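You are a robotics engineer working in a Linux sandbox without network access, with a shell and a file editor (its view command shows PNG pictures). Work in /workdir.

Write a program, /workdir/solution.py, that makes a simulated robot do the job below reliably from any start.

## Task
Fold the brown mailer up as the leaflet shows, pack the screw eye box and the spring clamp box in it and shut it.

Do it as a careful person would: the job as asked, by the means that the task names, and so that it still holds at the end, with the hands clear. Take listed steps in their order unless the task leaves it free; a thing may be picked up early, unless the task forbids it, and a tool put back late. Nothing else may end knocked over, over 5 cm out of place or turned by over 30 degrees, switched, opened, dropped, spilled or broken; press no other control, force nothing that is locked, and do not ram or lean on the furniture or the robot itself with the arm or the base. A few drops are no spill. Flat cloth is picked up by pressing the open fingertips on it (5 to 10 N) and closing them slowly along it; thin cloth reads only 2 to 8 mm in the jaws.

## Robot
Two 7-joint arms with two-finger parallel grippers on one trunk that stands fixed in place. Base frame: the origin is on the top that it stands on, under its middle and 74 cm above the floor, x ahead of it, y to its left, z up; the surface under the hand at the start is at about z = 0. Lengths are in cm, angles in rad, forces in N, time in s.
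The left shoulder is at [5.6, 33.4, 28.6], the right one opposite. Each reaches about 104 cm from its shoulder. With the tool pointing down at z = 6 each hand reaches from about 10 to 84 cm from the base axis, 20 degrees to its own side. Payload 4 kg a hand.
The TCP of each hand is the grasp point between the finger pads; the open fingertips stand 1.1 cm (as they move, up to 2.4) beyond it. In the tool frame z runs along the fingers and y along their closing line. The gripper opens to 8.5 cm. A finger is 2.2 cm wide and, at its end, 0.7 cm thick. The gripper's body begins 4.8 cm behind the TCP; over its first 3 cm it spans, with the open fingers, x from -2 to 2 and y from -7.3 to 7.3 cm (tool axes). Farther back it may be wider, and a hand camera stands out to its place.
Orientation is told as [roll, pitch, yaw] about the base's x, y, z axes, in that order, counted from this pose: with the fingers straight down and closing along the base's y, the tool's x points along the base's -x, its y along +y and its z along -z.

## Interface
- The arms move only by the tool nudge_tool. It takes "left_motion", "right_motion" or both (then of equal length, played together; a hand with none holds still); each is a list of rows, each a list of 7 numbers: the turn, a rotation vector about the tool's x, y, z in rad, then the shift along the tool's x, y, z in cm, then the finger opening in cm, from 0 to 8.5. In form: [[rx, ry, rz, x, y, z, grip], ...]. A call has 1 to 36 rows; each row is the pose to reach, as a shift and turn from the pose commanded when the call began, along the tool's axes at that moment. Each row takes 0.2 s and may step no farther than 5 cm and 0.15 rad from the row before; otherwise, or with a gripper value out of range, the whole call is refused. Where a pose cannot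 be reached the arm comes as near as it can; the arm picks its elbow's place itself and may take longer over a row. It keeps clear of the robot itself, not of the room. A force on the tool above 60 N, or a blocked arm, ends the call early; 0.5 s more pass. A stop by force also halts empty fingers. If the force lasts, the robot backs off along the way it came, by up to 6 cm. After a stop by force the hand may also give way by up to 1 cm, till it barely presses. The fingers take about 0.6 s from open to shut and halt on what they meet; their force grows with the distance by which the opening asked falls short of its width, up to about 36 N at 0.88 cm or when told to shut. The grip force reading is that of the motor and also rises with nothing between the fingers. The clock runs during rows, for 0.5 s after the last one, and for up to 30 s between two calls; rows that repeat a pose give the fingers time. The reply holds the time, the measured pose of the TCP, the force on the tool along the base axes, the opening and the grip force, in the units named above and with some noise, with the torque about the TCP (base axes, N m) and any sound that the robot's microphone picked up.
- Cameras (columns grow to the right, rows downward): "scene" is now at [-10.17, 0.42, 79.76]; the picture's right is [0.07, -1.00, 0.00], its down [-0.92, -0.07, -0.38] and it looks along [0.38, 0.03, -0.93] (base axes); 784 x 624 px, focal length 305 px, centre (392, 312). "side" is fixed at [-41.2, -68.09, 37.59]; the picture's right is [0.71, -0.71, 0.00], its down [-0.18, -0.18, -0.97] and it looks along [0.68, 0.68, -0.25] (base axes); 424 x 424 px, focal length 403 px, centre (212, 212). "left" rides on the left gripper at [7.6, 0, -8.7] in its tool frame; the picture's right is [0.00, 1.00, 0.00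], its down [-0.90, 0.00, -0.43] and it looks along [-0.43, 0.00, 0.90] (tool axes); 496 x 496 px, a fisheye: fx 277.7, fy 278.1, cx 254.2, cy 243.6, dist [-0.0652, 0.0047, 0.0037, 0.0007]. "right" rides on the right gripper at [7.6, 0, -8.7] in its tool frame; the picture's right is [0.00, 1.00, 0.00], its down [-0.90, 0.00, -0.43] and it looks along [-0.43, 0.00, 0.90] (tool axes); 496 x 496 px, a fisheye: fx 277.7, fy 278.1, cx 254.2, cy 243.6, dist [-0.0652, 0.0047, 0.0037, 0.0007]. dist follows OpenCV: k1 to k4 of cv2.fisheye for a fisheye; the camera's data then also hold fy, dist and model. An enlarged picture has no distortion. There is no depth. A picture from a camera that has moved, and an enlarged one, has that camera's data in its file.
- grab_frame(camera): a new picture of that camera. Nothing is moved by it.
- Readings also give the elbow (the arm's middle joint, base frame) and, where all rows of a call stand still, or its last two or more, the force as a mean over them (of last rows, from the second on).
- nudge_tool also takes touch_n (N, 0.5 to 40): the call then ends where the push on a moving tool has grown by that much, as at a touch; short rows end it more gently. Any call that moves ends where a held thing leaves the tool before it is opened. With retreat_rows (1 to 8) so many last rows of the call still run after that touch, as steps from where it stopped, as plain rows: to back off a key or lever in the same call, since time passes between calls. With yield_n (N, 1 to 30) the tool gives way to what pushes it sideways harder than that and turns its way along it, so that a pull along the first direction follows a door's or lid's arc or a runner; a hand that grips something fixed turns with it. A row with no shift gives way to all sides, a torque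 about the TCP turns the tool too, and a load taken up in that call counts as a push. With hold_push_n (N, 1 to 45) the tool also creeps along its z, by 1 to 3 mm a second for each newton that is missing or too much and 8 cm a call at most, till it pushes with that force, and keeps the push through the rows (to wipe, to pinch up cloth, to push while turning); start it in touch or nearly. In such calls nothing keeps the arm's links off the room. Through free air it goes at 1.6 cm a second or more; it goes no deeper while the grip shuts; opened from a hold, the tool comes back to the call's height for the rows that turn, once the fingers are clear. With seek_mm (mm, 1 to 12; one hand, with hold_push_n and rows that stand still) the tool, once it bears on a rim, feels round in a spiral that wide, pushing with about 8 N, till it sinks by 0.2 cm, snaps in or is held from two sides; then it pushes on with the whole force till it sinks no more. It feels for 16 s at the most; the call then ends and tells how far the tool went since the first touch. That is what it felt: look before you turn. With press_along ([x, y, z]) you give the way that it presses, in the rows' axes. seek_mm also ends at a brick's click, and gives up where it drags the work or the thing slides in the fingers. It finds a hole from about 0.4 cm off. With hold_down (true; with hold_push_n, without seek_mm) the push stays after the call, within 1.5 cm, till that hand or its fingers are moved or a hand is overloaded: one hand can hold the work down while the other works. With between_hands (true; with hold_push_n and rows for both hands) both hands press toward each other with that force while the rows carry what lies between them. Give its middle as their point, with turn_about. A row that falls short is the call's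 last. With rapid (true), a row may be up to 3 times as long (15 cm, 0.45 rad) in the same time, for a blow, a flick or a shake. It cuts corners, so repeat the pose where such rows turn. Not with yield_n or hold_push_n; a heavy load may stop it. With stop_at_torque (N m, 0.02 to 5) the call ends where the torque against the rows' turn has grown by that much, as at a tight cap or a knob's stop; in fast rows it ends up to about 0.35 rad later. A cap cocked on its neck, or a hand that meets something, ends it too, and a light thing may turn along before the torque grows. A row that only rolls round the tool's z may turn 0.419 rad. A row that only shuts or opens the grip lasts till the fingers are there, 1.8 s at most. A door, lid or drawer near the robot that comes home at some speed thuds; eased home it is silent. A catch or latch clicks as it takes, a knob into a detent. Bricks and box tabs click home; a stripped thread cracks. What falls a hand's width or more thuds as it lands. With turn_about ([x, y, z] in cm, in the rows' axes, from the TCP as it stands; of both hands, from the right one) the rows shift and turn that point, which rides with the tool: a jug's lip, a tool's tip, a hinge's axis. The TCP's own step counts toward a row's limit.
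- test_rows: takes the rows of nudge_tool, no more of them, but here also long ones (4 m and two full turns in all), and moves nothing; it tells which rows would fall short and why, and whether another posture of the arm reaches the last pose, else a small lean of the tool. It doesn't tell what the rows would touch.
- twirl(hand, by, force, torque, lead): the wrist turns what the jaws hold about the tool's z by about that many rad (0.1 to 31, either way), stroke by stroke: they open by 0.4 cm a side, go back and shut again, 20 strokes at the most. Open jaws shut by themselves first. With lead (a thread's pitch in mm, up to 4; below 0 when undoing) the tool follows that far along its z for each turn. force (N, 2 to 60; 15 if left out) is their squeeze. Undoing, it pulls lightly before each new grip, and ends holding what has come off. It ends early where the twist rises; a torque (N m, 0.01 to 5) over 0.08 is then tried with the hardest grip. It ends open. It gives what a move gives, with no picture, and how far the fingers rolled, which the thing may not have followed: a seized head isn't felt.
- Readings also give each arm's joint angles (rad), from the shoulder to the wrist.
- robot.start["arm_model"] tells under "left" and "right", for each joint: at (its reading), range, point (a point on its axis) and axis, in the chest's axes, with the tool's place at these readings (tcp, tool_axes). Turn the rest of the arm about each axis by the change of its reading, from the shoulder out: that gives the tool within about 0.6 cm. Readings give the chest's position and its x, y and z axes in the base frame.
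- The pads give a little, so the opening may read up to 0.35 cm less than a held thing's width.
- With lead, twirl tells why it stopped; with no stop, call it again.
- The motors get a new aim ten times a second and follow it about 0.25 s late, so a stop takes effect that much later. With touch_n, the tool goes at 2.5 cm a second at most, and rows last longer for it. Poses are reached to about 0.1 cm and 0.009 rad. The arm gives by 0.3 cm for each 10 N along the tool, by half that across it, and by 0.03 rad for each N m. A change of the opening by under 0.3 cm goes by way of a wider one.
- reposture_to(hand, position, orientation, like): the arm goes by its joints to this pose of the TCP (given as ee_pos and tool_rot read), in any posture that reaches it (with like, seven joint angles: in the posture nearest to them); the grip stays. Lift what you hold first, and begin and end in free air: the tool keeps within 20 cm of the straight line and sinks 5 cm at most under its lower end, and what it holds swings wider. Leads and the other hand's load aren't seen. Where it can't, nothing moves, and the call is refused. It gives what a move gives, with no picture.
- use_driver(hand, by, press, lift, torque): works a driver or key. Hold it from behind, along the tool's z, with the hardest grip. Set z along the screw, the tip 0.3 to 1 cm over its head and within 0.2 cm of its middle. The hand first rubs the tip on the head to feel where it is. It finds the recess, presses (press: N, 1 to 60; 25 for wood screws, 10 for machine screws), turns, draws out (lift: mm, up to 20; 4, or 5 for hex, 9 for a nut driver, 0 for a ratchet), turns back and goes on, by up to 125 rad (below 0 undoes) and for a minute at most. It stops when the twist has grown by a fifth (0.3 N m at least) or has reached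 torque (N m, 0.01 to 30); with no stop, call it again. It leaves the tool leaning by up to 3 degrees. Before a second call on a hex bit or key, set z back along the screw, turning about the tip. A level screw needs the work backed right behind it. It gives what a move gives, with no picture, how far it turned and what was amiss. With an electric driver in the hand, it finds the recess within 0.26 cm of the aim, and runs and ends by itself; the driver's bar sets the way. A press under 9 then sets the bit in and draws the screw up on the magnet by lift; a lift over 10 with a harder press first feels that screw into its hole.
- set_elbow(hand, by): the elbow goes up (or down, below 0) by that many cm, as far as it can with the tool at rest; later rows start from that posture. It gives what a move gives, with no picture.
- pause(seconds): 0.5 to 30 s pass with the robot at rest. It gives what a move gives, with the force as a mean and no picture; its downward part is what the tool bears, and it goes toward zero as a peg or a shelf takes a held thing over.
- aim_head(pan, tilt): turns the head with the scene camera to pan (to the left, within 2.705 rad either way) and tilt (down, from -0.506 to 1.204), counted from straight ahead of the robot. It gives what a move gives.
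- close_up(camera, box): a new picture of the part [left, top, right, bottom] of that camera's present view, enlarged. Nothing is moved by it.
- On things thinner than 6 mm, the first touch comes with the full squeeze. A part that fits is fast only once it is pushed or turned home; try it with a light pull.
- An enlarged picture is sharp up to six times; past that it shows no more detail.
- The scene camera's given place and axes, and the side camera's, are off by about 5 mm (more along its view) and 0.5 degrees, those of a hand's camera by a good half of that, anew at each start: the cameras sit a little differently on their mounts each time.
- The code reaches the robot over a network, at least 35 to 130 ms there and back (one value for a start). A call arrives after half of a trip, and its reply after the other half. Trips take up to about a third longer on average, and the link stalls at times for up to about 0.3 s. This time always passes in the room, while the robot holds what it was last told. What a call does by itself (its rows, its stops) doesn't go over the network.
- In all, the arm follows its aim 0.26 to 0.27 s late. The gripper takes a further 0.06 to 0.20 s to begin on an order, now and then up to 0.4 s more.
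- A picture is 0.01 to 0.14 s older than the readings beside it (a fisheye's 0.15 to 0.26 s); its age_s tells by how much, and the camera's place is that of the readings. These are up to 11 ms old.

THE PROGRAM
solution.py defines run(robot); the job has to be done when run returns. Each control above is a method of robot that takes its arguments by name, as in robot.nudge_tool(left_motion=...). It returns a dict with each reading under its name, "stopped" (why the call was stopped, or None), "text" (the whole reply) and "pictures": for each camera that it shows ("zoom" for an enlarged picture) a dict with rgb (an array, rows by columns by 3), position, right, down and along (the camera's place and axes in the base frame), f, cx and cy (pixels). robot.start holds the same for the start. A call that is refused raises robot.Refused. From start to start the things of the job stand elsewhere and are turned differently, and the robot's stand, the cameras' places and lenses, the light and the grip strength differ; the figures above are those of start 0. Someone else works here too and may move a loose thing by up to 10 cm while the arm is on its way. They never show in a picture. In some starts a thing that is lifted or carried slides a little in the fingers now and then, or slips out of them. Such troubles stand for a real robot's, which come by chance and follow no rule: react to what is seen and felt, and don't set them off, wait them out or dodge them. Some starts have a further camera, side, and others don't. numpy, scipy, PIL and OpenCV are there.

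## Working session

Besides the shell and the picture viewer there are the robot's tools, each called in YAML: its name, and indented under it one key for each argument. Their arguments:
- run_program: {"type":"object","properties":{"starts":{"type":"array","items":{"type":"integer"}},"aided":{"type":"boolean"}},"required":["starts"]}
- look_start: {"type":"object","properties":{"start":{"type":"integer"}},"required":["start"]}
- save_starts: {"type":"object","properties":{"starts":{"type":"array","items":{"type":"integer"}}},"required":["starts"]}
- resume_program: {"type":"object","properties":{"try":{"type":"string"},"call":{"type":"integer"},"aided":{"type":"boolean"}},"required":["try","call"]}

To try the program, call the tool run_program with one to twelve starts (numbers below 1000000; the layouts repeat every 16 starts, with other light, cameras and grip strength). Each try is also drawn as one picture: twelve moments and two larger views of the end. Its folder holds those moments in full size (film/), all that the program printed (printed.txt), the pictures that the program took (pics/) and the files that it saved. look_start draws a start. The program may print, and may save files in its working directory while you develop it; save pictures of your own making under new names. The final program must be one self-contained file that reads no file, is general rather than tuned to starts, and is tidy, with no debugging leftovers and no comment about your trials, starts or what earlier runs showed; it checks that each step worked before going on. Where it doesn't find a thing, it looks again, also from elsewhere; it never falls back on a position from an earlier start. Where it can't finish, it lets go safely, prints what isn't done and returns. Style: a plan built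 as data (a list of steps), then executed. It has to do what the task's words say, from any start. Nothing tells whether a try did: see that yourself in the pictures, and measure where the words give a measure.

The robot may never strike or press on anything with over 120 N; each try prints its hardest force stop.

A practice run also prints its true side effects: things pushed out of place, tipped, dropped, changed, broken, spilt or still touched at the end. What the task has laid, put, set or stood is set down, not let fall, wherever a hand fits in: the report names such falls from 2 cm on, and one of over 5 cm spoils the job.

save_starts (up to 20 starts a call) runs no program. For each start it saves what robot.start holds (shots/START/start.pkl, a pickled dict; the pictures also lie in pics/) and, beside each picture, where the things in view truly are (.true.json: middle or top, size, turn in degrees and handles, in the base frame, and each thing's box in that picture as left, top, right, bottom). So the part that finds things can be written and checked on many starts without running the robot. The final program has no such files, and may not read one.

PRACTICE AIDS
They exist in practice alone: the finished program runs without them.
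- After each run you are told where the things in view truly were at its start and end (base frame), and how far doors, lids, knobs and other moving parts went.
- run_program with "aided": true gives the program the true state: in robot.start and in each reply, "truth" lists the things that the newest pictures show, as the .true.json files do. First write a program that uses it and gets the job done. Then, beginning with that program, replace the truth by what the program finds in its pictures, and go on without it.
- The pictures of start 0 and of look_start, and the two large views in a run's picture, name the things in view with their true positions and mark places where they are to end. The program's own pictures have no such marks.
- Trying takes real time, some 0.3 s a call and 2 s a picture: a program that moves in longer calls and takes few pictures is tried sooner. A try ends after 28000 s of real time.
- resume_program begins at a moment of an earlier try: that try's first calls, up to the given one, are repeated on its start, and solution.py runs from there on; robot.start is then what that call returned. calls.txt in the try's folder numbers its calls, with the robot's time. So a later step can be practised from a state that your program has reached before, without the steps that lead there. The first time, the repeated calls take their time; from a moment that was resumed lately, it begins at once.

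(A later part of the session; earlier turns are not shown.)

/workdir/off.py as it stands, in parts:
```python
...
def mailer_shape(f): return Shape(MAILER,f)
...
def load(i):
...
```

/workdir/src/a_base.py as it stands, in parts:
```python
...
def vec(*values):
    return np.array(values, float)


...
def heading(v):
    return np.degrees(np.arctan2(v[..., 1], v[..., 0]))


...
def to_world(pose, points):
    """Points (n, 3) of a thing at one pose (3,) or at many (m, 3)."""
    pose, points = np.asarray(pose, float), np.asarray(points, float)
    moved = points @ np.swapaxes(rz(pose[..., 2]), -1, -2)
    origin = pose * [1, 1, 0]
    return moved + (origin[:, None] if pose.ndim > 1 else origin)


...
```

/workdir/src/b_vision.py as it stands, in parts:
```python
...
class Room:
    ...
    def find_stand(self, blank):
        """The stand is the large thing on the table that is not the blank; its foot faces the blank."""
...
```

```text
start 86: the program ran to its end; ended at 661 s after 411 calls; force stops 0; side effects: none; picture: runs/070_start86/film.png
truly, at the start (base frame, cm): brown mailer middle [18.6, -8.3, 0.2], turned 125.0 degrees; screw eye box middle [22.0, -36.3, 1.0], turned 154.0 degrees; brown mailer inside top [18.3, -8.5, 0.3], turned 125.0 degrees; spring clamp box middle [15.4, 28.3, 0.9], turned -100.0 degrees; brown mailer left inner wall middle [29.1, -23.2, 0.2], turned to 0.0 degrees (shut 90.0, open 0.0); brown mailer left wall top middle [27.4, -20.7, 0.2], turned to 0.0 degrees (shut 90.0, open 0.0); brown mailer left front ear middle [31.7, -13.0, 0.2], turned to -0.0 degrees (shut 90.0, open 0.0); brown mailer left outer wall middle [25.6, -18.2, 0.2], turned to -0.0 degrees (shut 90.0, open 0.0); brown mailer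 front wall middle [25.3, -3.6, 0.2], turned to 0.0 degrees (shut 90.0, open 0.0)
truly, at the end (base frame, cm): brown mailer middle [24.6, -4.7, 0.2], turned 80.0 degrees; screw eye box middle [23.9, -7.8, 1.3], turned 170.0 degrees; brown mailer inside top [24.2, -4.6, 0.3], turned 80.0 degrees; spring clamp box middle [24.5, -1.4, 1.2], turned 169.0 degrees; brown mailer right wall top middle [26.2, 4.2, 5.7], turned to 82.3 degrees (shut 90.0, open 0.0); brown mailer left wall top middle [23.0, -13.6, 5.7], turned to 82.9 degrees (shut 90.0, open 0.0); brown mailer right lid wing middle [26.1, 3.4, 3.4], turned to 88.8 degrees (shut 90.0, open 0.0); brown mailer right back ear middle [23.3, 4.7, 2.7], turned to 89.5 degrees (shut 90.0, open 0.0); brown mailer right outer wall middle [26.3, 4.5, 2.9], turned to 89.5 degrees (shut 90.0, open 0.0); brown mailer right inner wall middle [26.2, 3.8, 3.0], turned to 96.9 degrees (shut 90.0, open 0.0); brown mailer left front ear middle [26.1, -14.1, 2.8], turned to 89.5 degrees (shut 90.0, open 0.0); brown mailer right front ear middle [29.3, 3.6, 2.8], turned to 89.5 degrees (shut 90.0, open 0.0); brown mailer left lid wing middle [23.1, -12.8, 3.4], turned to 88.8 degrees (shut 90.0, open 0.0); brown mailer lid middle [24.6, -4.7, 5.4], turned to 91.1 degrees (shut 90.0, open 0.0); brown mailer left inner wall middle [23.1, -13.2, 3.0], turned to 96.4 degrees (shut 90.0, open 0.0); brown mailer left outer wall middle [23.0, -13.9, 2.9], turned to 89.5 degrees (shut 90.0, open 0.0)
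truly, parts that move: brown mailer left inner wall turns from 90 (shut) to 0 (open) degrees: 0 at the start, 0 to 102.9 on the way, 96.4 at the end; brown mailer left wall top turns from 90 (shut) to 0 (open) degrees: 0 at the start, 0 to 83.1 on the way, 82.9 at the end; brown mailer left front ear turns from 90 (shut) to 0 (open) degrees: -0 at the start, -34.1 to 161.4 on the way, 89.5 at the end; brown mailer left outer wall turns from 90 (shut) to 0 (open) degrees: -0 at the start, -0 to 90.4 on the way, 89.5 at the end; brown mailer front wall turns from 90 (shut) to 0 (open) degrees: 0 at the start, 0 to 150.8 on the way, 89 at the end; brown mailer right front ear turns from 90 (shut) to 0 (open) degrees: -0 at the start, -34.1 to 164.5 on the way, 89.5 at the end; brown mailer left back ear turns from 90 (shut) to 0 (open) degrees: 0 at the start, -67.1 to 154.7 on the way, 89.5 at the end; brown mailer back wall turns from 90 (shut) to 0 (open) degrees: -0 at the start, -0 to 159.1 on the way, 91.4 at the end
A setback: the screw eye box has moved.
The mailer is packed and shut.

start 87: the program ran to its end; ended at 575 s after 353 calls; force stops 0; side effects: none; picture: runs/070_start87/film.png
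truly, at the start (base frame, cm): brown mailer middle [26.3, -26.3, 0.2], turned 122.0 degrees; screw eye box middle [22.0, -56.4, 1.0], turned -105.0 degrees; brown mailer inside top [25.9, -26.5, 0.3], turned 122.0 degrees; spring clamp box middle [8.3, 10.7, 0.9], turned -157.0 degrees; brown mailer left inner wall middle [35.9, -41.8, 0.2], turned to 0.0 degrees (shut 90.0, open 0.0); brown mailer left wall top middle [34.3, -39.2, 0.2], turned to 0.0 degrees (shut 90.0, open 0.0); brown mailer left outer wall middle [32.6, -36.6, 0.2], turned to -0.0 degrees (shut 90.0, open 0.0); brown mailer left back ear middle [25.4, -40.2, 0.2], turned to 0.0 degrees (shut 90.0, open 0.0); brown mailer right front ear middle [27.1, -12.4, 0.2], turned to -0.0 degrees (shut 90.0, open 0.0); brown mailer front wall middle [33.2, -22.0, 0.2], turned to 0.0 degrees (shut 90.0, open 0.0); brown mailer left front ear middle [39.1, -31.7, 0.2], turned to -0.0 degrees (shut 90.0, open 0.0); brown mailer left lid wing middle [17.8, -43.5, 0.2], turned to 0.0 degrees (shut 90.0, open 0.0)
truly, at the end (base frame, cm): brown mailer middle [28.2, -6.5, 0.2], turned 75.0 degrees; screw eye box middle [26.9, -10.3, 1.3], turned -17.0 degrees; brown mailer inside top [27.8, -6.4, 0.3], turned 75.0 degrees; spring clamp box middle [28.3, -3.9, 1.2], turned 165.0 degrees; brown mailer left wall top middle [25.9, -15.2, 5.7], turned to 80.7 degrees (shut 90.0, open 0.0); brown mailer right wall top middle [30.5, 2.2, 5.7], turned to 81.5 degrees (shut 90.0, open 0.0); brown mailer left front ear middle [28.9, -16.0, 2.8], turned to 89.5 degrees (shut 90.0, open 0.0); brown mailer left lid wing middle [26.1, -14.5, 3.4], turned to 88.8 degrees (shut 90.0, open 0.0); brown mailer left outer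 wall middle [25.8, -15.6, 2.9], turned to 89.6 degrees (shut 90.0, open 0.0); brown mailer left inner wall middle [26.0, -14.9, 3.1], turned to 98.5 degrees (shut 90.0, open 0.0); brown mailer right back ear middle [27.6, 2.9, 2.7], turned to 89.5 degrees (shut 90.0, open 0.0); brown mailer right lid wing middle [30.3, 1.4, 3.4], turned to 88.8 degrees (shut 90.0, open 0.0); brown mailer right outer wall middle [30.6, 2.5, 2.9], turned to 89.5 degrees (shut 90.0, open 0.0); brown mailer right inner wall middle [30.4, 1.8, 3.1], turned to 97.7 degrees (shut 90.0, open 0.0); brown mailer lid middle [28.2, -6.5, 5.4], turned to 91.1 degrees (shut 90.0, open 0.0); brown mailer left back ear middle [23.0, -14.5, 2.7], turned to 89.5 degrees (shut 90.0, open 0.0)
truly, parts that move: brown mailer left inner wall turns from 90 (shut) to 0 (open) degrees: 0 at the start, 0 to 106.9 on the way, 98.5 at the end; brown mailer left wall top turns from 90 (shut) to 0 (open) degrees: 0 at the start, -0.1 to 80.7 on the way, 80.7 at the end; brown mailer left outer wall turns from 90 (shut) to 0 (open) degrees: -0 at the start, -0 to 90.4 on the way, 89.6 at the end; brown mailer left back ear turns from 90 (shut) to 0 (open) degrees: 0 at the start, -65.5 to 154 on the way, 89.5 at the end; brown mailer right front ear turns from 90 (shut) to 0 (open) degrees: -0 at the start, -34.8 to 160.6 on the way, 89.5 at the end; brown mailer front wall turns from 90 (shut) to 0 (open) degrees: 0 at the start, 0 to 151.1 on the way, 88.1 at the end; brown mailer left front ear turns from 90 (shut) to 0 (open) degrees: -0 at the start, -34.8 to 152.6 on the way, 89.5 at the end; brown mailer left lid wing turns from 90 (shut) to 0 (open) degrees: 0 at the start, -0.3 to 90.3 on the way, 88.8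 at the end
The mailer is packed and shut.

start 88: the program ran to its end; ended at 691 s after 427 calls; force stops 0; side effects: none; picture: runs/070_start88/film.png
truly, at the start (base frame, cm): brown mailer middle [16.8, -8.2, 0.2], turned -142.0 degrees; screw eye box middle [19.5, -45.4, 1.0], turned 116.0 degrees; brown mailer inside top [17.1, -8.5, 0.3], turned -142.0 degrees; spring clamp box middle [14.5, 21.2, 0.9], turned 42.0 degrees; brown mailer left lid wing middle [34.9, -14.7, 0.2], turned to 0.0 degrees (shut 90.0, open 0.0); brown mailer left inner wall middle [31.2, 3.0, 0.2], turned to 0.0 degrees (shut 90.0, open 0.0); brown mailer left back ear middle [30.7, -7.5, 0.2], turned to 0.0 degrees (shut 90.0, open 0.0); brown mailer left wall top middle [28.8, 1.2, 0.2], turned to 0.0 degrees (shut 90.0, open 0.0); brown mailer left outer wall middle [26.4, -0.7, 0.2], turned to -0.0 degrees (shut 90.0, open 0.0); brown mailer lid middle [26.8, -20.9, 0.2], turned to -0.0 degrees (shut 90.0, open 0.0); brown mailer tuck flap middle [31.5, -26.9, 0.2], turned to -0.0 degrees (shut 90.0, open 0.0)
truly, at the end (base frame, cm): brown mailer middle [26.1, -5.1, 0.2], turned 84.0 degrees; screw eye box middle [25.3, -8.6, 1.3], turned 172.0 degrees; brown mailer inside top [25.7, -5.0, 0.3], turned 84.0 degrees; spring clamp box middle [26.0, -2.3, 1.2], turned 173.0 degrees; brown mailer right wall top middle [27.1, 3.9, 5.7], turned to 81.0 degrees (shut 90.0, open 0.0); brown mailer left wall top middle [25.2, -14.0, 5.7], turned to 81.5 degrees (shut 90.0, open 0.0); brown mailer right lid wing middle [27.0, 3.1, 3.4], turned to 88.8 degrees (shut 90.0, open 0.0); brown mailer right outer wall middle [27.2, 4.2, 2.9], turned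 to 89.6 degrees (shut 90.0, open 0.0); brown mailer right back ear middle [24.2, 4.2, 2.7], turned to 89.5 degrees (shut 90.0, open 0.0); brown mailer right inner wall middle [27.1, 3.5, 3.1], turned to 98.2 degrees (shut 90.0, open 0.0); brown mailer left front ear middle [28.2, -14.4, 2.8], turned to 89.5 degrees (shut 90.0, open 0.0); brown mailer left lid wing middle [25.2, -13.2, 3.4], turned to 88.8 degrees (shut 90.0, open 0.0); brown mailer left outer wall middle [25.1, -14.4, 2.9], turned to 89.5 degrees (shut 90.0, open 0.0); brown mailer left inner wall middle [25.2, -13.6, 3.1], turned to 97.7 degrees (shut 90.0, open 0.0); brown mailer right front ear middle [30.2, 3.6, 2.8], turned to 89.5 degrees (shut 90.0, open 0.0); brown mailer left back ear middle [22.2, -13.7, 2.7], turned to 89.5 degrees (shut 90.0, open 0.0)
truly, parts that move: brown mailer left lid wing turns from 90 (shut) to 0 (open) degrees: 0 at the start, 0 to 91.2 on the way, 88.8 at the end; brown mailer left inner wall turns from 90 (shut) to 0 (open) degrees: 0 at the start, 0 to 104.7 on the way, 97.7 at the end; brown mailer left back ear turns from 90 (shut) to 0 (open) degrees: 0 at the start, -60.3 to 160.9 on the way, 89.5 at the end; brown mailer left wall top turns from 90 (shut) to 0 (open) degrees: 0 at the start, -0.1 to 82.9 on the way, 81.5 at the end; brown mailer left outer wall turns from 90 (shut) to 0 (open) degrees: -0 at the start, -0 to 90.4 on the way, 89.5 at the end; brown mailer lid turns from 90 (shut) to 0 (open) degrees: -0 at the start, -1.8 to 91.2 on the way, 91.1 at the end; brown mailer tuck flap turns from 90 (shut) to 0 (open) degrees: -0 at the start, -0.4 to 110.3 on the way, 88.4 at the end; brown mailer right lid wing turns from 90 (shut) to 0 (open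) degrees: 0 at the start, -0.2 to 89.5 on the way, 88.8 at the end
A setback: there was no click.
The mailer is packed and shut.

start 89: the program ran to its end; ended at 262 s after 78 calls; force stops 0; side effects: none; picture: runs/070_start89/film.png
truly, at the start (base frame, cm): brown mailer middle [16.8, -9.3, 0.2], turned 104.0 degrees; screw eye box middle [25.4, -35.2, 1.0], turned 150.0 degrees; brown mailer inside top [16.4, -9.4, 0.3], turned 104.0 degrees; spring clamp box middle [13.0, 23.8, 0.9], turned 67.0 degrees; brown mailer front wall middle [24.7, -7.3, 0.2], turned to 0.0 degrees (shut 90.0, open 0.0); brown mailer right front ear middle [21.8, 3.7, 0.2], turned to -0.0 degrees (shut 90.0, open 0.0); brown mailer left front ear middle [27.3, -18.3, 0.2], turned to -0.0 degrees (shut 90.0, open 0.0); brown mailer left inner wall middle [21.2, -26.9, 0.2], turned to 0.0 degrees (shut 90.0, open 0.0); brown mailer left wall top middle [20.5, -24.0, 0.2], turned to 0.0 degrees (shut 90.0, open 0.0); brown mailer right outer wall middle [13.8, 2.5, 0.2], turned to -0.0 degrees (shut 90.0, open 0.0); brown mailer left outer wall middle [19.7, -21.0, 0.2], turned to -0.0 degrees (shut 90.0, open 0.0); brown mailer right wall top middle [13.1, 5.4, 0.2], turned to 0.0 degrees (shut 90.0, open 0.0); brown mailer right inner wall middle [12.3, 8.4, 0.2], turned to 0.0 degrees (shut 90.0, open 0.0); brown mailer back wall middle [8.9, -11.3, 0.2], turned to -0.0 degrees (shut 90.0, open 0.0)
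truly, at the end (base frame, cm): brown mailer middle [16.8, -9.3, 0.2], turned 104.0 degrees; screw eye box middle [25.4, -35.2, 1.0], turned 150.0 degrees; brown mailer inside top [16.4, -9.4, 0.3], turned 104.0 degrees; spring clamp box middle [13.0, 23.8, 0.9], turned 67.0 degrees; brown mailer front wall middle [24.7, -7.3, 0.2], turned to 0.0 degrees (shut 90.0, open 0.0); brown mailer right front ear middle [21.8, 3.7, 0.2], turned to -0.0 degrees (shut 90.0, open 0.0); brown mailer left front ear middle [27.3, -18.3, 0.2], turned to -0.0 degrees (shut 90.0, open 0.0); brown mailer right outer wall middle [13.8, 2.5, 0.2], turned to -0.0 degrees (shut 90.0, open 0.0); brown mailer left outer wall middle [19.7, -21.0, 0.2], turned to -0.0 degrees (shut 90.0, open 0.0); brown mailer right wall top middle [13.1, 5.4, 0.2], turned to 0.0 degrees (shut 90.0, open 0.0); brown mailer left wall top middle [20.5, -24.0, 0.2], turned to 0.0 degrees (shut 90.0, open 0.0); brown mailer right inner wall middle [12.3, 8.4, 0.2], turned to 0.0 degrees (shut 90.0, open 0.0); brown mailer left inner wall middle [21.2, -26.9, 0.2], turned to 0.0 degrees (shut 90.0, open 0.0); brown mailer back wall middle [8.9, -11.3, 0.2], turned to -0.0 degrees (shut 90.0, open 0.0); brown mailer right back ear middle [6.2, -0.2, 0.2], turned to 0.0 degrees (shut 90.0, open 0.0); brown mailer left back ear middle [11.8, -22.2, 0.2], turned to 0.0 degrees (shut 90.0, open 0.0)
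truly, parts that move: brown mailer front wall turns from 90 (shut) to 0 (open) degrees: 0 at the start, 0 to 0 on the way, 0 at the end; brown mailer right front ear turns from 90 (shut) to 0 (open) degrees: -0 at the start, -0 to -0 on the way, -0 at the end; brown mailer left front ear turns from 90 (shut) to 0 (open) degrees: -0 at the start, -0 to -0 on the way, -0 at the end; brown mailer left inner wall turns from 90 (shut) to 0 (open) degrees: 0 at the start, 0 to 0 on the way, 0 at the end; brown mailer left wall top turns from 90 (shut) to 0 (open) degrees: 0 at the start, 0 to 0 on the way, 0 at the end; brown mailer right outer wall turns from 90 (shut) to 0 (open) degrees: -0 at the start, -0 to -0 on the way, -0 at the end; brown mailer left outer wall turns from 90 (shut) to 0 (open) degrees: -0 at the start, -0 to -0 on the way, -0 at the end; brown mailer right wall top turns from 90 (shut) to 0 (open) degrees: 0 at the start, 0 to 0 on the way, 0 at the end
A setback: the arms cannot work on the mailer where it lies.
A setback: the arms cannot work on the mailer where it lies.
A setback: the arms cannot work on the mailer where it lies.
A setback: the arms cannot work on the mailer where it lies.
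A setback: the arms cannot work on the mailer where it lies.
A setback: the arms cannot work on the mailer where it lies.
A setback: the arms cannot work on the mailer where it lies.
A setback: the arms cannot work on the mailer where it lies.
A setback: the arms cannot work on the mailer where it lies.
A setback: the arms cannot work on the mailer where it lies.
A setback: the arms cannot work on the mailer where it lies.
A setback: the arms cannot work on the mailer where it lies.
A setback: the arms cannot work on the mailer where it lies.
A setback: the arms cannot work on the mailer where it lies.
A setback: the arms cannot work on the mailer where it lies.
A setback: the arms cannot work on the mailer where it lies.
Not done: raise the front wall; raise the back wall; crease both walls; fold in the right ears; fold in the left ears; roll in the right wall; roll in the left wall; pack the screw eye box; pack the spring clamp box; fold the flap; tuck in the wings; tuck in the flap and shut the lid

start 90: the program ran to its end; ended at 802 s after 477 calls; force stops 0; side effects: none; picture: runs/070_start90/film.png
truly, at the start (base frame, cm): brown mailer middle [33.5, 41.2, 0.2], turned 99.0 degrees; screw eye box middle [55.4, 52.7, 1.0], turned -155.0 degrees; brown mailer inside top [33.1, 41.1, 0.3], turned 99.0 degrees; spring clamp box middle [20.1, 15.7, 0.9], turned -155.0 degrees; leaflet middle [52.5, 10.1, 13.3], turned -143.0 degrees; brown mailer left inner wall middle [36.5, 23.2, 0.2], turned to 0.0 degrees (shut 90.0, open 0.0); brown mailer right front ear middle [39.6, 53.7, 0.2], turned to -0.0 degrees (shut 90.0, open 0.0); brown mailer right inner wall middle [30.5, 59.2, 0.2], turned to 0.0 degrees (shut 90.0, open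 0.0); brown mailer left wall top middle [36.0, 26.2, 0.2], turned to 0.0 degrees (shut 90.0, open 0.0); brown mailer right wall top middle [31.0, 56.2, 0.2], turned to 0.0 degrees (shut 90.0, open 0.0); brown mailer right outer wall middle [31.5, 53.2, 0.2], turned to -0.0 degrees (shut 90.0, open 0.0); brown mailer left outer wall middle [35.5, 29.3, 0.2], turned to -0.0 degrees (shut 90.0, open 0.0); brown mailer front wall middle [41.5, 42.5, 0.2], turned to 0.0 degrees (shut 90.0, open 0.0); brown mailer left back ear middle [27.5, 28.7, 0.2], turned to 0.0 degrees (shut 90.0, open 0.0); brown mailer left front ear middle [43.3, 31.3, 0.2], turned to -0.0 degrees (shut 90.0, open 0.0); brown mailer right back ear middle [23.8, 51.1, 0.2], turned to 0.0 degrees (shut 90.0, open 0.0)
truly, at the end (base frame, cm): brown mailer middle [28.8, 27.2, 0.2], turned 94.0 degrees; screw eye box middle [28.6, 23.5, 1.3], turned -176.0 degrees; brown mailer inside top [28.4, 27.2, 0.3], turned 94.0 degrees; spring clamp box middle [27.8, 30.2, 1.2], turned -177.0 degrees; brown mailer left wall top middle [29.5, 18.2, 5.7], turned to 81.6 degrees (shut 90.0, open 0.0); brown mailer left lid wing middle [29.4, 19.0, 3.4], turned to 88.8 degrees (shut 90.0, open 0.0); brown mailer left inner wall middle [29.4, 18.6, 3.1], turned to 97.6 degrees (shut 90.0, open 0.0); brown mailer left outer wall middle [29.5, 17.9, 2.9], turned to 89.5 degrees (shut 90.0, open 0.0); brown mailer left front ear middle [32.5, 18.4, 2.8], turned to 89.5 degrees (shut 90.0, open 0.0); brown mailer left back ear middle [26.5, 18.0, 2.7], turned to 89.5 degrees (shut 90.0, open 0.0); brown mailer lid middle [28.8, 27.2, 5.4], turned to 91.1 degrees (shut 90.0, open 0.0); brown mailer right wall top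 middle [28.1, 36.2, 5.7], turned to 85.2 degrees (shut 90.0, open 0.0); brown mailer right front ear middle [31.2, 36.4, 2.8], turned to 89.5 degrees (shut 90.0, open 0.0); brown mailer back wall middle [23.5, 26.8, 2.9], turned to 91.4 degrees (shut 90.0, open 0.0); brown mailer front wall middle [34.2, 27.6, 2.9], turned to 89.0 degrees (shut 90.0, open 0.0); brown mailer tuck flap middle [33.9, 27.6, 2.8], turned to 88.4 degrees (shut 90.0, open 0.0)
truly, parts that move: brown mailer left inner wall turns from 90 (shut) to 0 (open) degrees: 0 at the start, 0 to 102.5 on the way, 97.6 at the end; brown mailer right front ear turns from 90 (shut) to 0 (open) degrees: -0 at the start, -31.3 to 159.2 on the way, 89.5 at the end; brown mailer right inner wall turns from 90 (shut) to 0 (open) degrees: 0 at the start, 0 to 109.1 on the way, 94 at the end; brown mailer left wall top turns from 90 (shut) to 0 (open) degrees: 0 at the start, -0.2 to 82.3 on the way, 81.6 at the end; brown mailer right wall top turns from 90 (shut) to 0 (open) degrees: 0 at the start, 0 to 99.1 on the way, 85.2 at the end; brown mailer right outer wall turns from 90 (shut) to 0 (open) degrees: -0 at the start, -0 to 90.4 on the way, 89.5 at the end; brown mailer left outer wall turns from 90 (shut) to 0 (open) degrees: -0 at the start, -0 to 90.4 on the way, 89.5 at the end; brown mailer front wall turns from 90 (shut) to 0 (open) degrees: 0 at the start, 0 to 150 on the way, 89 at the end
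A setback: the spring clamp box is not between the fingers.
The mailer is packed and shut.

start 91: the program ran to its end; ended at 663 s after 375 calls; force stops 0; side effects: none; picture: runs/070_start91/film.png
truly, at the start (base frame, cm): brown mailer middle [20.4, 2.3, 0.2], turned 159.0 degrees; screw eye box middle [22.1, -36.5, 1.0], turned 140.0 degrees; brown mailer inside top [20.3, 2.0, 0.3], turned 159.0 degrees; spring clamp box middle [16.8, 24.1, 0.9], turned 125.0 degrees; brown mailer left front ear middle [33.9, 5.8, 0.2], turned to -0.0 degrees (shut 90.0, open 0.0); brown mailer left inner wall middle [37.5, -4.1, 0.2], turned to -0.0 degrees (shut 90.0, open 0.0); brown mailer left wall top middle [34.6, -3.0, 0.2], turned to -0.0 degrees (shut 90.0, open 0.0); brown mailer left outer wall middle [31.7, -1.9, 0.2], turned to -0.0 degrees (shut 90.0, open 0.0); brown mailer front wall middle [23.3, 9.9, 0.2], turned to 0.0 degrees (shut 90.0, open 0.0); brown mailer left lid wing middle [24.2, -16.4, 0.2], turned to 0.0 degrees (shut 90.0, open 0.0); brown mailer left back ear middle [28.2, -9.2, 0.2], turned to 0.0 degrees (shut 90.0, open 0.0); brown mailer right front ear middle [12.6, 13.9, 0.2], turned to -0.0 degrees (shut 90.0, open 0.0); brown mailer back wall middle [17.5, -5.3, 0.2], turned to -0.0 degrees (shut 90.0, open 0.0); brown mailer lid middle [14.7, -12.8, 0.2], turned to -0.0 degrees (shut 90.0, open 0.0); brown mailer tuck flap middle [12.0, -19.9, 0.2], turned to -0.0 degrees (shut 90.0, open 0.0)
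truly, at the end (base frame, cm): brown mailer middle [24.4, -4.0, 0.2], turned 87.0 degrees; screw eye box middle [23.6, -7.9, 1.3], turned 176.0 degrees; brown mailer inside top [24.0, -4.0, 0.3], turned 87.0 degrees; spring clamp box middle [24.0, -1.1, 1.2], turned 177.0 degrees; brown mailer right wall top middle [24.9, 5.0, 5.7], turned to 81.8 degrees (shut 90.0, open 0.0); brown mailer left wall top middle [23.8, -13.0, 5.7], turned to 83.6 degrees (shut 90.0, open 0.0); brown mailer right lid wing middle [24.8, 4.2, 3.4], turned to 88.8 degrees (shut 90.0, open 0.0); brown mailer left front ear middle [26.9, -13.2, 2.8], turned to 89.5 degrees (shut 90.0, open 0.0); brown mailer left lid wing middle [23.9, -12.2, 3.4], turned to 88.8 degrees (shut 90.0, open 0.0); brown mailer right outer wall middle [24.9, 5.3, 2.9], turned to 89.5 degrees (shut 90.0, open 0.0); brown mailer right inner wall middle [24.9, 4.6, 3.1], turned to 97.4 degrees (shut 90.0, open 0.0); brown mailer right back ear middle [21.9, 5.2, 2.7], turned to 89.5 degrees (shut 90.0, open 0.0); brown mailer left outer wall middle [23.8, -13.3, 2.9], turned to 89.5 degrees (shut 90.0, open 0.0); brown mailer left inner wall middle [23.9, -12.6, 3.0], turned to 95.6 degrees (shut 90.0, open 0.0); brown mailer right front ear middle [28.0, 4.8, 2.8], turned to 89.5 degrees (shut 90.0, open 0.0); brown mailer lid middle [24.3, -4.0, 5.4], turned to 91.1 degrees (shut 90.0, open 0.0)
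truly, parts that move: brown mailer left front ear turns from 90 (shut) to 0 (open) degrees: -0 at the start, -27.9 to 161.2 on the way, 89.5 at the end; brown mailer left inner wall turns from 90 (shut) to 0 (open) degrees: -0 at the start, -0 to 110.4 on the way, 95.6 at the end; brown mailer left wall top turns from 90 (shut) to 0 (open) degrees: -0 at the start, -0 to 91.7 on the way, 83.6 at the end; brown mailer left outer wall turns from 90 (shut) to 0 (open) degrees: -0 at the start, -0 to 90.4 on the way, 89.5 at the end; brown mailer front wall turns from 90 (shut) to 0 (open) degrees: 0 at the start, 0 to 149 on the way, 88.8 at the end; brown mailer left lid wing turns from 90 (shut) to 0 (open) degrees: 0 at the start, -0.3 to 89.5 on the way, 88.8 at the end; brown mailer left back ear turns from 90 (shut) to 0 (open) degrees: 0 at the start, -67.2 to 158.1 on the way, 89.5 at the end; brown mailer right front ear turns from 90 (shut) to 0 (open) degrees: -0 at the start, -27.9 to 161.5 on the way, 89.5 at the end
The mailer is packed and shut.
```

```bash
cd /workdir; ls -la --time-style=full-iso runs/070_start82 runs/070_start83 | cut -c24-; cat runs/070_start82/printed.txt runs/070_start83/printed.txt; free -m; nproc; cat /sys/fs/cgroup/memory.max /sys/fs/cgroup/memory.peak /sys/fs/cgroup/memory.events 2>/dev/null; ./sm 070 | grep -v "^END" | cut -c1-200 | head -40
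```

```text
ent   4096 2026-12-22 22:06:48.260028264 +0000 .
ent   4096 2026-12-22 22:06:39.852027910 +0000 ..
ent   4096 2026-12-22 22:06:48.016028254 +0000 film
ent 703520 1970-01-01 00:00:00.000000000 +0000 film.png
ent   3171 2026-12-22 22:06:36.239716138 +0000 look0.pkl
ent   4096 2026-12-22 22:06:33.941806045 +0000 pics
ent      0 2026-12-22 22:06:33.846560917 +0000 printed.txt
ent 101265 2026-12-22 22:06:33.519152712 +0000 solution.py



ent   4096 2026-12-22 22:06:58.400028692 +0000 .
ent   4096 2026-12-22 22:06:39.852027910 +0000 ..
ent   4096 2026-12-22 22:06:58.372028691 +0000 film
ent 715011 1970-01-01 00:00:00.000000000 +0000 film.png
ent   3213 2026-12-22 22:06:44.309000250 +0000 look0.pkl
ent   4096 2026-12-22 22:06:40.365888489 +0000 pics
ent      0 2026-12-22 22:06:40.268465400 +0000 printed.txt
ent 101265 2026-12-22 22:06:39.860139488 +0000 solution.py
               total        used        free      shared  buff/cache   available
Mem:            3984         369        3493          13         353        3615
Swap:              0           0           0
2
== runs/070_start80
== runs/070_start81
   unseen 0 spring clamp box (np.int64(36), 46, 0)
   unseen 3 spring clamp box (np.int64(36), 46, 0)
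   unseen 12 spring clamp box (np.int64(36), 46, 0)
== runs/070_start82
== runs/070_start83
== runs/070_start84
== runs/070_start85
== runs/070_start86
TROUBLE 268 pack the screw eye box look the screw eye box has moved
== runs/070_start87
   unseen 0 spring clamp box (np.int64(32), 65, 0)
== runs/070_start88
TROUBLE 191 roll in the right wall listen there was no click
   unseen 199 screw eye box (np.int64(7), 7, 0)
   unseen 202 screw eye box (np.int64(7), 7, 0)
   unseen 210 screw eye box (np.int64(7), 7, 0)
== runs/070_start89
== runs/070_start90
TROUBLE 330 pack the spring clamp box feel the spring clamp box is not between the fingers
== runs/070_start91grep: runs/070_start82/log.txt: No such file or directory
grep: runs/070_start83/log.txt: No such file or directory
```

```bash
cd /workdir && cat off.py; cat vw.py | head -30; cat t3.py
```

```text
import pickle,json,glob,time,sys
for f in sorted(glob.glob('src/*.py')): exec(compile(open(f).read(),f,'exec'))
np.set_printoptions(precision=2,suppress=True,linewidth=200)
def mailer_shape(f): return Shape(MAILER,f)
def box_shape(n): return Shape(n,{})
def load(i):
    t=pickle.load(open(f'shots/{i}/start.pkl','rb')); th={}
    for f in glob.glob(f'shots/{i}/pics/*.true.json')+glob.glob(f'shots/{(i+16)%32}/pics/*.true.json'):
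        for x in json.load(open(f))['things']:
            if 'yaw' in x and 'centre' in x: th[x['name']]=vec(*x['centre'][:2],x['yaw'])
    pics=[Picture(c,t['pictures'][c]) for c in CAMERAS]; balls=[]
    for h in HANDS:
        R=Rotation.from_euler('xyz',t[h+'_tool_rot']).as_matrix()@np.diag([-1.,1,-1])
        balls+=zip(*Posture(h,Stance(vec(*t[h+'_ee_pos'])+R[:,2]*1.1,R,8.5),vec(*t[h+'_elbow'])).balls())
    return t,th,pics,Room(pics[0],balls)
def dif(a,b,m=360): return None if a is None else np.r_[(a-b)[:2],(a[2]-b[2]+m/2)%m-m/2].round(1)
# python3 vw.py RUN CALL : overlay of the look that ended at this call
exec(open('off.py').read())
def pics_at(d,n):
    P=[]
    for c in CAMERAS:
        f=[x for x in sorted(glob.glob(f'{d}/pics/*_{c}.png')) if n==0 or '/000_' not in x][max(n-1,0)]
        j=json.load(open(f[:-3]+'json')); j['rgb']=cv2.imread(f)[...,::-1]; P.append(Picture(c,j))
    return P
def draw(P,g,shape,pose,out='v/o.png',masks=False):
    T=[]
    for p in P:
        im=np.ascontiguousarray(p.data['rgb'][...,::-1]); e=g.error(p); c=p.project(to_world(pose,np.zeros((1,3))),e)[0]
        if masks: im=im.copy(); im[p.masks['table']]=(0,160,0); im[p.masks[shape.name]]=(0,140,255)
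        k,o=(1,vec(0,0)) if p.camera!='scene' else (2.5,c-99)
        im=cv2.warpAffine(im,np.array([[k,0,-k*o[0]],[0,k,-k*o[1]]]),(496,496))
        for q in shape.outlines: cv2.polylines(im,[np.rint((p.project(to_world(pose,q),e)-o)*k).astype(np.int32)],True,(255,255,0),1)
        for s in g.edges(p,e,shape,pose,0.6)[2]: cv2.circle(im,tuple(np.rint((s-o)*k).astype(int).tolist()),2,(0,0,255),-1)
        T.append(im)
    cv2.imwrite(out,np.hstack(T)); return np.hstack(T)
if __name__=='__main__':
    d='runs/'+sys.argv[1]; n=sys.argv[2]; L=pickle.load(open(f'{d}/look{n}.pkl','rb')); g=Gauge(); g.errors,g.spread=L['errors'],L['spread']
    P=pics_at(d,L['k']); sh=mailer_shape(L['folds']) if L['name']==MAILER else box_shape(L['name'])
    f=g.fit(P,sh,L['last'] if L['last'] is not None else L['true']); print(L['last'],L['true'],f and (f[0],{k:round(v) for k,v in f[1].folds.items()}),g.quality); draw(P,g,f[1] if f else sh,f[0] if f else L['true'] if L['true'][0]==L['true'][0] else L['last'],masks=len(sys.argv)>3)
exec(open('off.py').read())
for i in map(int,sys.argv[1:]):
    t0=time.time(); t,th,pics,room=load(i); g=Gauge(); sh=mailer_shape({})
    f=g.find(pics,sh,room,900); q=g.quality; p=f and f[0]; room.find_stand([to_world(p if f else th['brown mailer'],o) for o in sh.outlines])
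    L=th.get('leaflet'); L=None if L is None or room.stand is None else dif(room.stand[0],vec(*to_world(L,[[0,-9.65,0]])[0,:2],L[2]))
    B=[g.find(pics,box_shape(n),room,40) for n in BOXES]
    print(i,dif(p,th['brown mailer']),'%d/%d %.2f'%q,*[b and dif(b[0],th[n],180) for b,n in zip(B,BOXES)],'W',*[(round(heading(n)),round(o)) for n,o in room.walls],'S',L,room.stand and round(room.stand[1]))
```

save_starts:
  starts: [89,81,87,105,121,137,153,169,185,201,102,118,134,104,120,136,109,125,141,107]

```text
shots/89: start.pkl, pics/000_scene.true.json, pics/000_right.true.json, pics/000_left.true.json, pics/000_side.true.json
shots/81: start.pkl, pics/000_scene.true.json, pics/000_right.true.json, pics/000_left.true.json, pics/000_side.true.json
shots/87: start.pkl, pics/000_scene.true.json, pics/000_right.true.json, pics/000_left.true.json, pics/000_side.true.json
shots/105: start.pkl, pics/000_scene.true.json, pics/000_right.true.json, pics/000_left.true.json, pics/000_side.true.json
shots/121: start.pkl, pics/000_scene.true.json, pics/000_right.true.json, pics/000_left.true.json, pics/000_side.true.json
shots/137: start.pkl, pics/000_scene.true.json, pics/000_right.true.json, pics/000_left.true.json, pics/000_side.true.json
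shots/153: start.pkl, pics/000_scene.true.json, pics/000_right.true.json, pics/000_left.true.json, pics/000_side.true.json
shots/169: start.pkl, pics/000_scene.true.json, pics/000_right.true.json, pics/000_left.true.json, pics/000_side.true.json
shots/185: start.pkl, pics/000_scene.true.json, pics/000_right.true.json, pics/000_left.true.json, pics/000_side.true.json
shots/201: start.pkl, pics/000_scene.true.json, pics/000_right.true.json, pics/000_left.true.json, pics/000_side.true.json
shots/102: start.pkl, pics/000_scene.true.json, pics/000_right.true.json, pics/000_left.true.json, pics/000_side.true.json
shots/118: start.pkl, pics/000_scene.true.json, pics/000_right.true.json, pics/000_left.true.json, pics/000_side.true.json
shots/134: start.pkl, pics/000_scene.true.json, pics/000_right.true.json, pics/000_left.true.json, pics/000_side.true.json
shots/104: start.pkl, pics/000_scene.true.json, pics/000_right.true.json, pics/000_left.true.json, pics/000_side.true.json
shots/120: start.pkl, pics/000_scene.true.json, pics/000_right.true.json, pics/000_left.true.json, pics/000_side.true.json
shots/136: start.pkl, pics/000_scene.true.json, pics/000_right.true.json, pics/000_left.true.json, pics/000_side.true.json
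shots/109: start.pkl, pics/000_scene.true.json, pics/000_right.true.json, pics/000_left.true.json, pics/000_side.true.json
shots/125: start.pkl, pics/000_scene.true.json, pics/000_right.true.json, pics/000_left.true.json, pics/000_side.true.json
shots/141: start.pkl, pics/000_scene.true.json, pics/000_right.true.json, pics/000_left.true.json, pics/000_side.true.json
shots/107: start.pkl, pics/000_scene.true.json, pics/000_right.true.json, pics/000_left.true.json, pics/000_side.true.json
```

```bash
cd /workdir && sed -i "s#shots/{(i+16)%32}/pics/\*.true.json')#shots/{i%16+16}/pics/*.true.json')+glob.glob(f'shots/{i%16}/pics/*.true.json')#" off.py && cat > x4.py <<'E'
exec(open('off.py').read())
T=[]
for i in map(int,sys.argv[1:]):
    t,th,pics,room=load(i); sh=mailer_shape({}); room.find_stand([to_world(th['brown mailer'],o) for o in sh.outlines])
    L=th.get('leaflet')
    print(i%16,i,'sides',*sorted((round(heading(n)),round(o)) for n,o in room.sides),'W',*[(round(heading(n)),round(o)) for n,o in room.walls],'S',room.stand and (room.stand[0].round(),round(room.stand[1])),None if L is None else vec(*to_world(L,[[0,-9.65,0]])[0,:2],L[2]%360).round())
E
python3 x4.py 89 105 121 137 153 169 185 201 9 25 81 87 102 118 134 104 120 136 109 125 141 107; ls shots
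```

```text
9 89 sides (-90, 45) (0, 36) (90, 87) (180, 33) W (180, 33) S (array([-20., -23.,  19.]), 31) None
9 105 sides (-90, 44) (0, 34) (90, 98) (180, 35) W (180, 35) S (array([-12.,   2.,  88.]), 22) None
9 121 sides (-90, 44) (0, 36) (90, 74) (180, 33) W (180, 33) S (array([-10.,   2.,  88.]), 22) None
9 137 sides (-90, 44) (0, 36) (90, 79) (180, 34) W (180, 34) S (array([-10.,   3.,  90.]), 22) None
9 153 sides (-90, 44) (0, 34) (90, 96) (180, 35) W (180, 35) S (array([-12.,   3.,  90.]), 22) None
9 169 sides (-90, 46) (0, 35) (90, 87) (180, 34) W (180, 34) S (array([-11.,   0.,  88.]), 22) None
9 185 sides (-90, 45) (0, 36) (90, 99) (180, 33) W S (array([-11.,   2.,  88.]), 22) None
9 201 sides (-90, 45) (0, 36) (90, 92) (180, 34) W (180, 34) S (array([-11.,   2.,  88.]), 22) None
9 9 sides (-90, 45) (0, 37) (90, 99) (180, 33) W (180, 33) S (array([-10.,   2.,  88.]), 22) None
9 25 sides (-90, 43) (0, 35) (90, 72) (180, 34) W (180, 34) S (array([-11.,   3.,  89.]), 22) None
1 81 sides (-90, 70) (0, 40) (90, 72) (180, 29) W (180, 29) (90, 72) S (array([ -6., -32.,  85.]), 22) None
7 87 sides (-90, 65) (0, 39) (90, 69) (180, 30) W (180, 30) S (array([ -1., -35.,  92.]), 22) None
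6 102 sides (-90, 44) (0, 36) (90, 76) (180, 34) W (180, 34) S (array([-10.,   4.,  96.]), 22) None
6 118 sides (-90, 44) (0, 35) (90, 98) (180, 34) W (180, 34) S (array([-10.,   3.,  96.]), 21) None
6 134 sides (-91, 44) (-1, 36) (89, 90) (179, 34) W (179, 34) S (array([-10.,   3.,  96.]), 21) None
8 104 sides (-90, 55) (0, 36) (90, 73) (180, 33) W (180, 33) S (array([ -8., -23., 100.]), 22) None
8 120 sides (-90, 54) (0, 35) (90, 82) (180, 34) W (180, 34) S (array([ -9., -22., 101.]), 23) None
8 136 sides (-179, 33) (-89, 54) (1, 36) (91, 75) W (-179, 33) S (array([ -8., -22., 101.]), 23) None
13 109 sides (-90, 59) (0, 36) (90, 83) (180, 34) W (180, 34) (90, 83) S (array([ -8., -17.,  87.]), 23) None
13 125 sides (-179, 34) (-89, 60) (1, 35) (91, 80) W (-179, 34) S (array([ -9., -17.,  86.]), 23) None
13 141 sides (-91, 61) (-1, 37) (89, 75) (179, 33) W (179, 33) S (array([ -8., -17.,  87.]), 23) None
11 107 sides (-90, 45) (0, 35) (90, 75) (180, 34) W (180, 34) S (array([ -8., -11.,  93.]), 22) None
0
1
10
102
104
105
107
109
11
118
12
120
121
125
13
134
136
137
14
141
15
153
16
169
17
18
185
19
2
20
201
21
22
23
24
25
26
27
28
29
3
30
31
4
5
6
7
8
81
87
89
9
```

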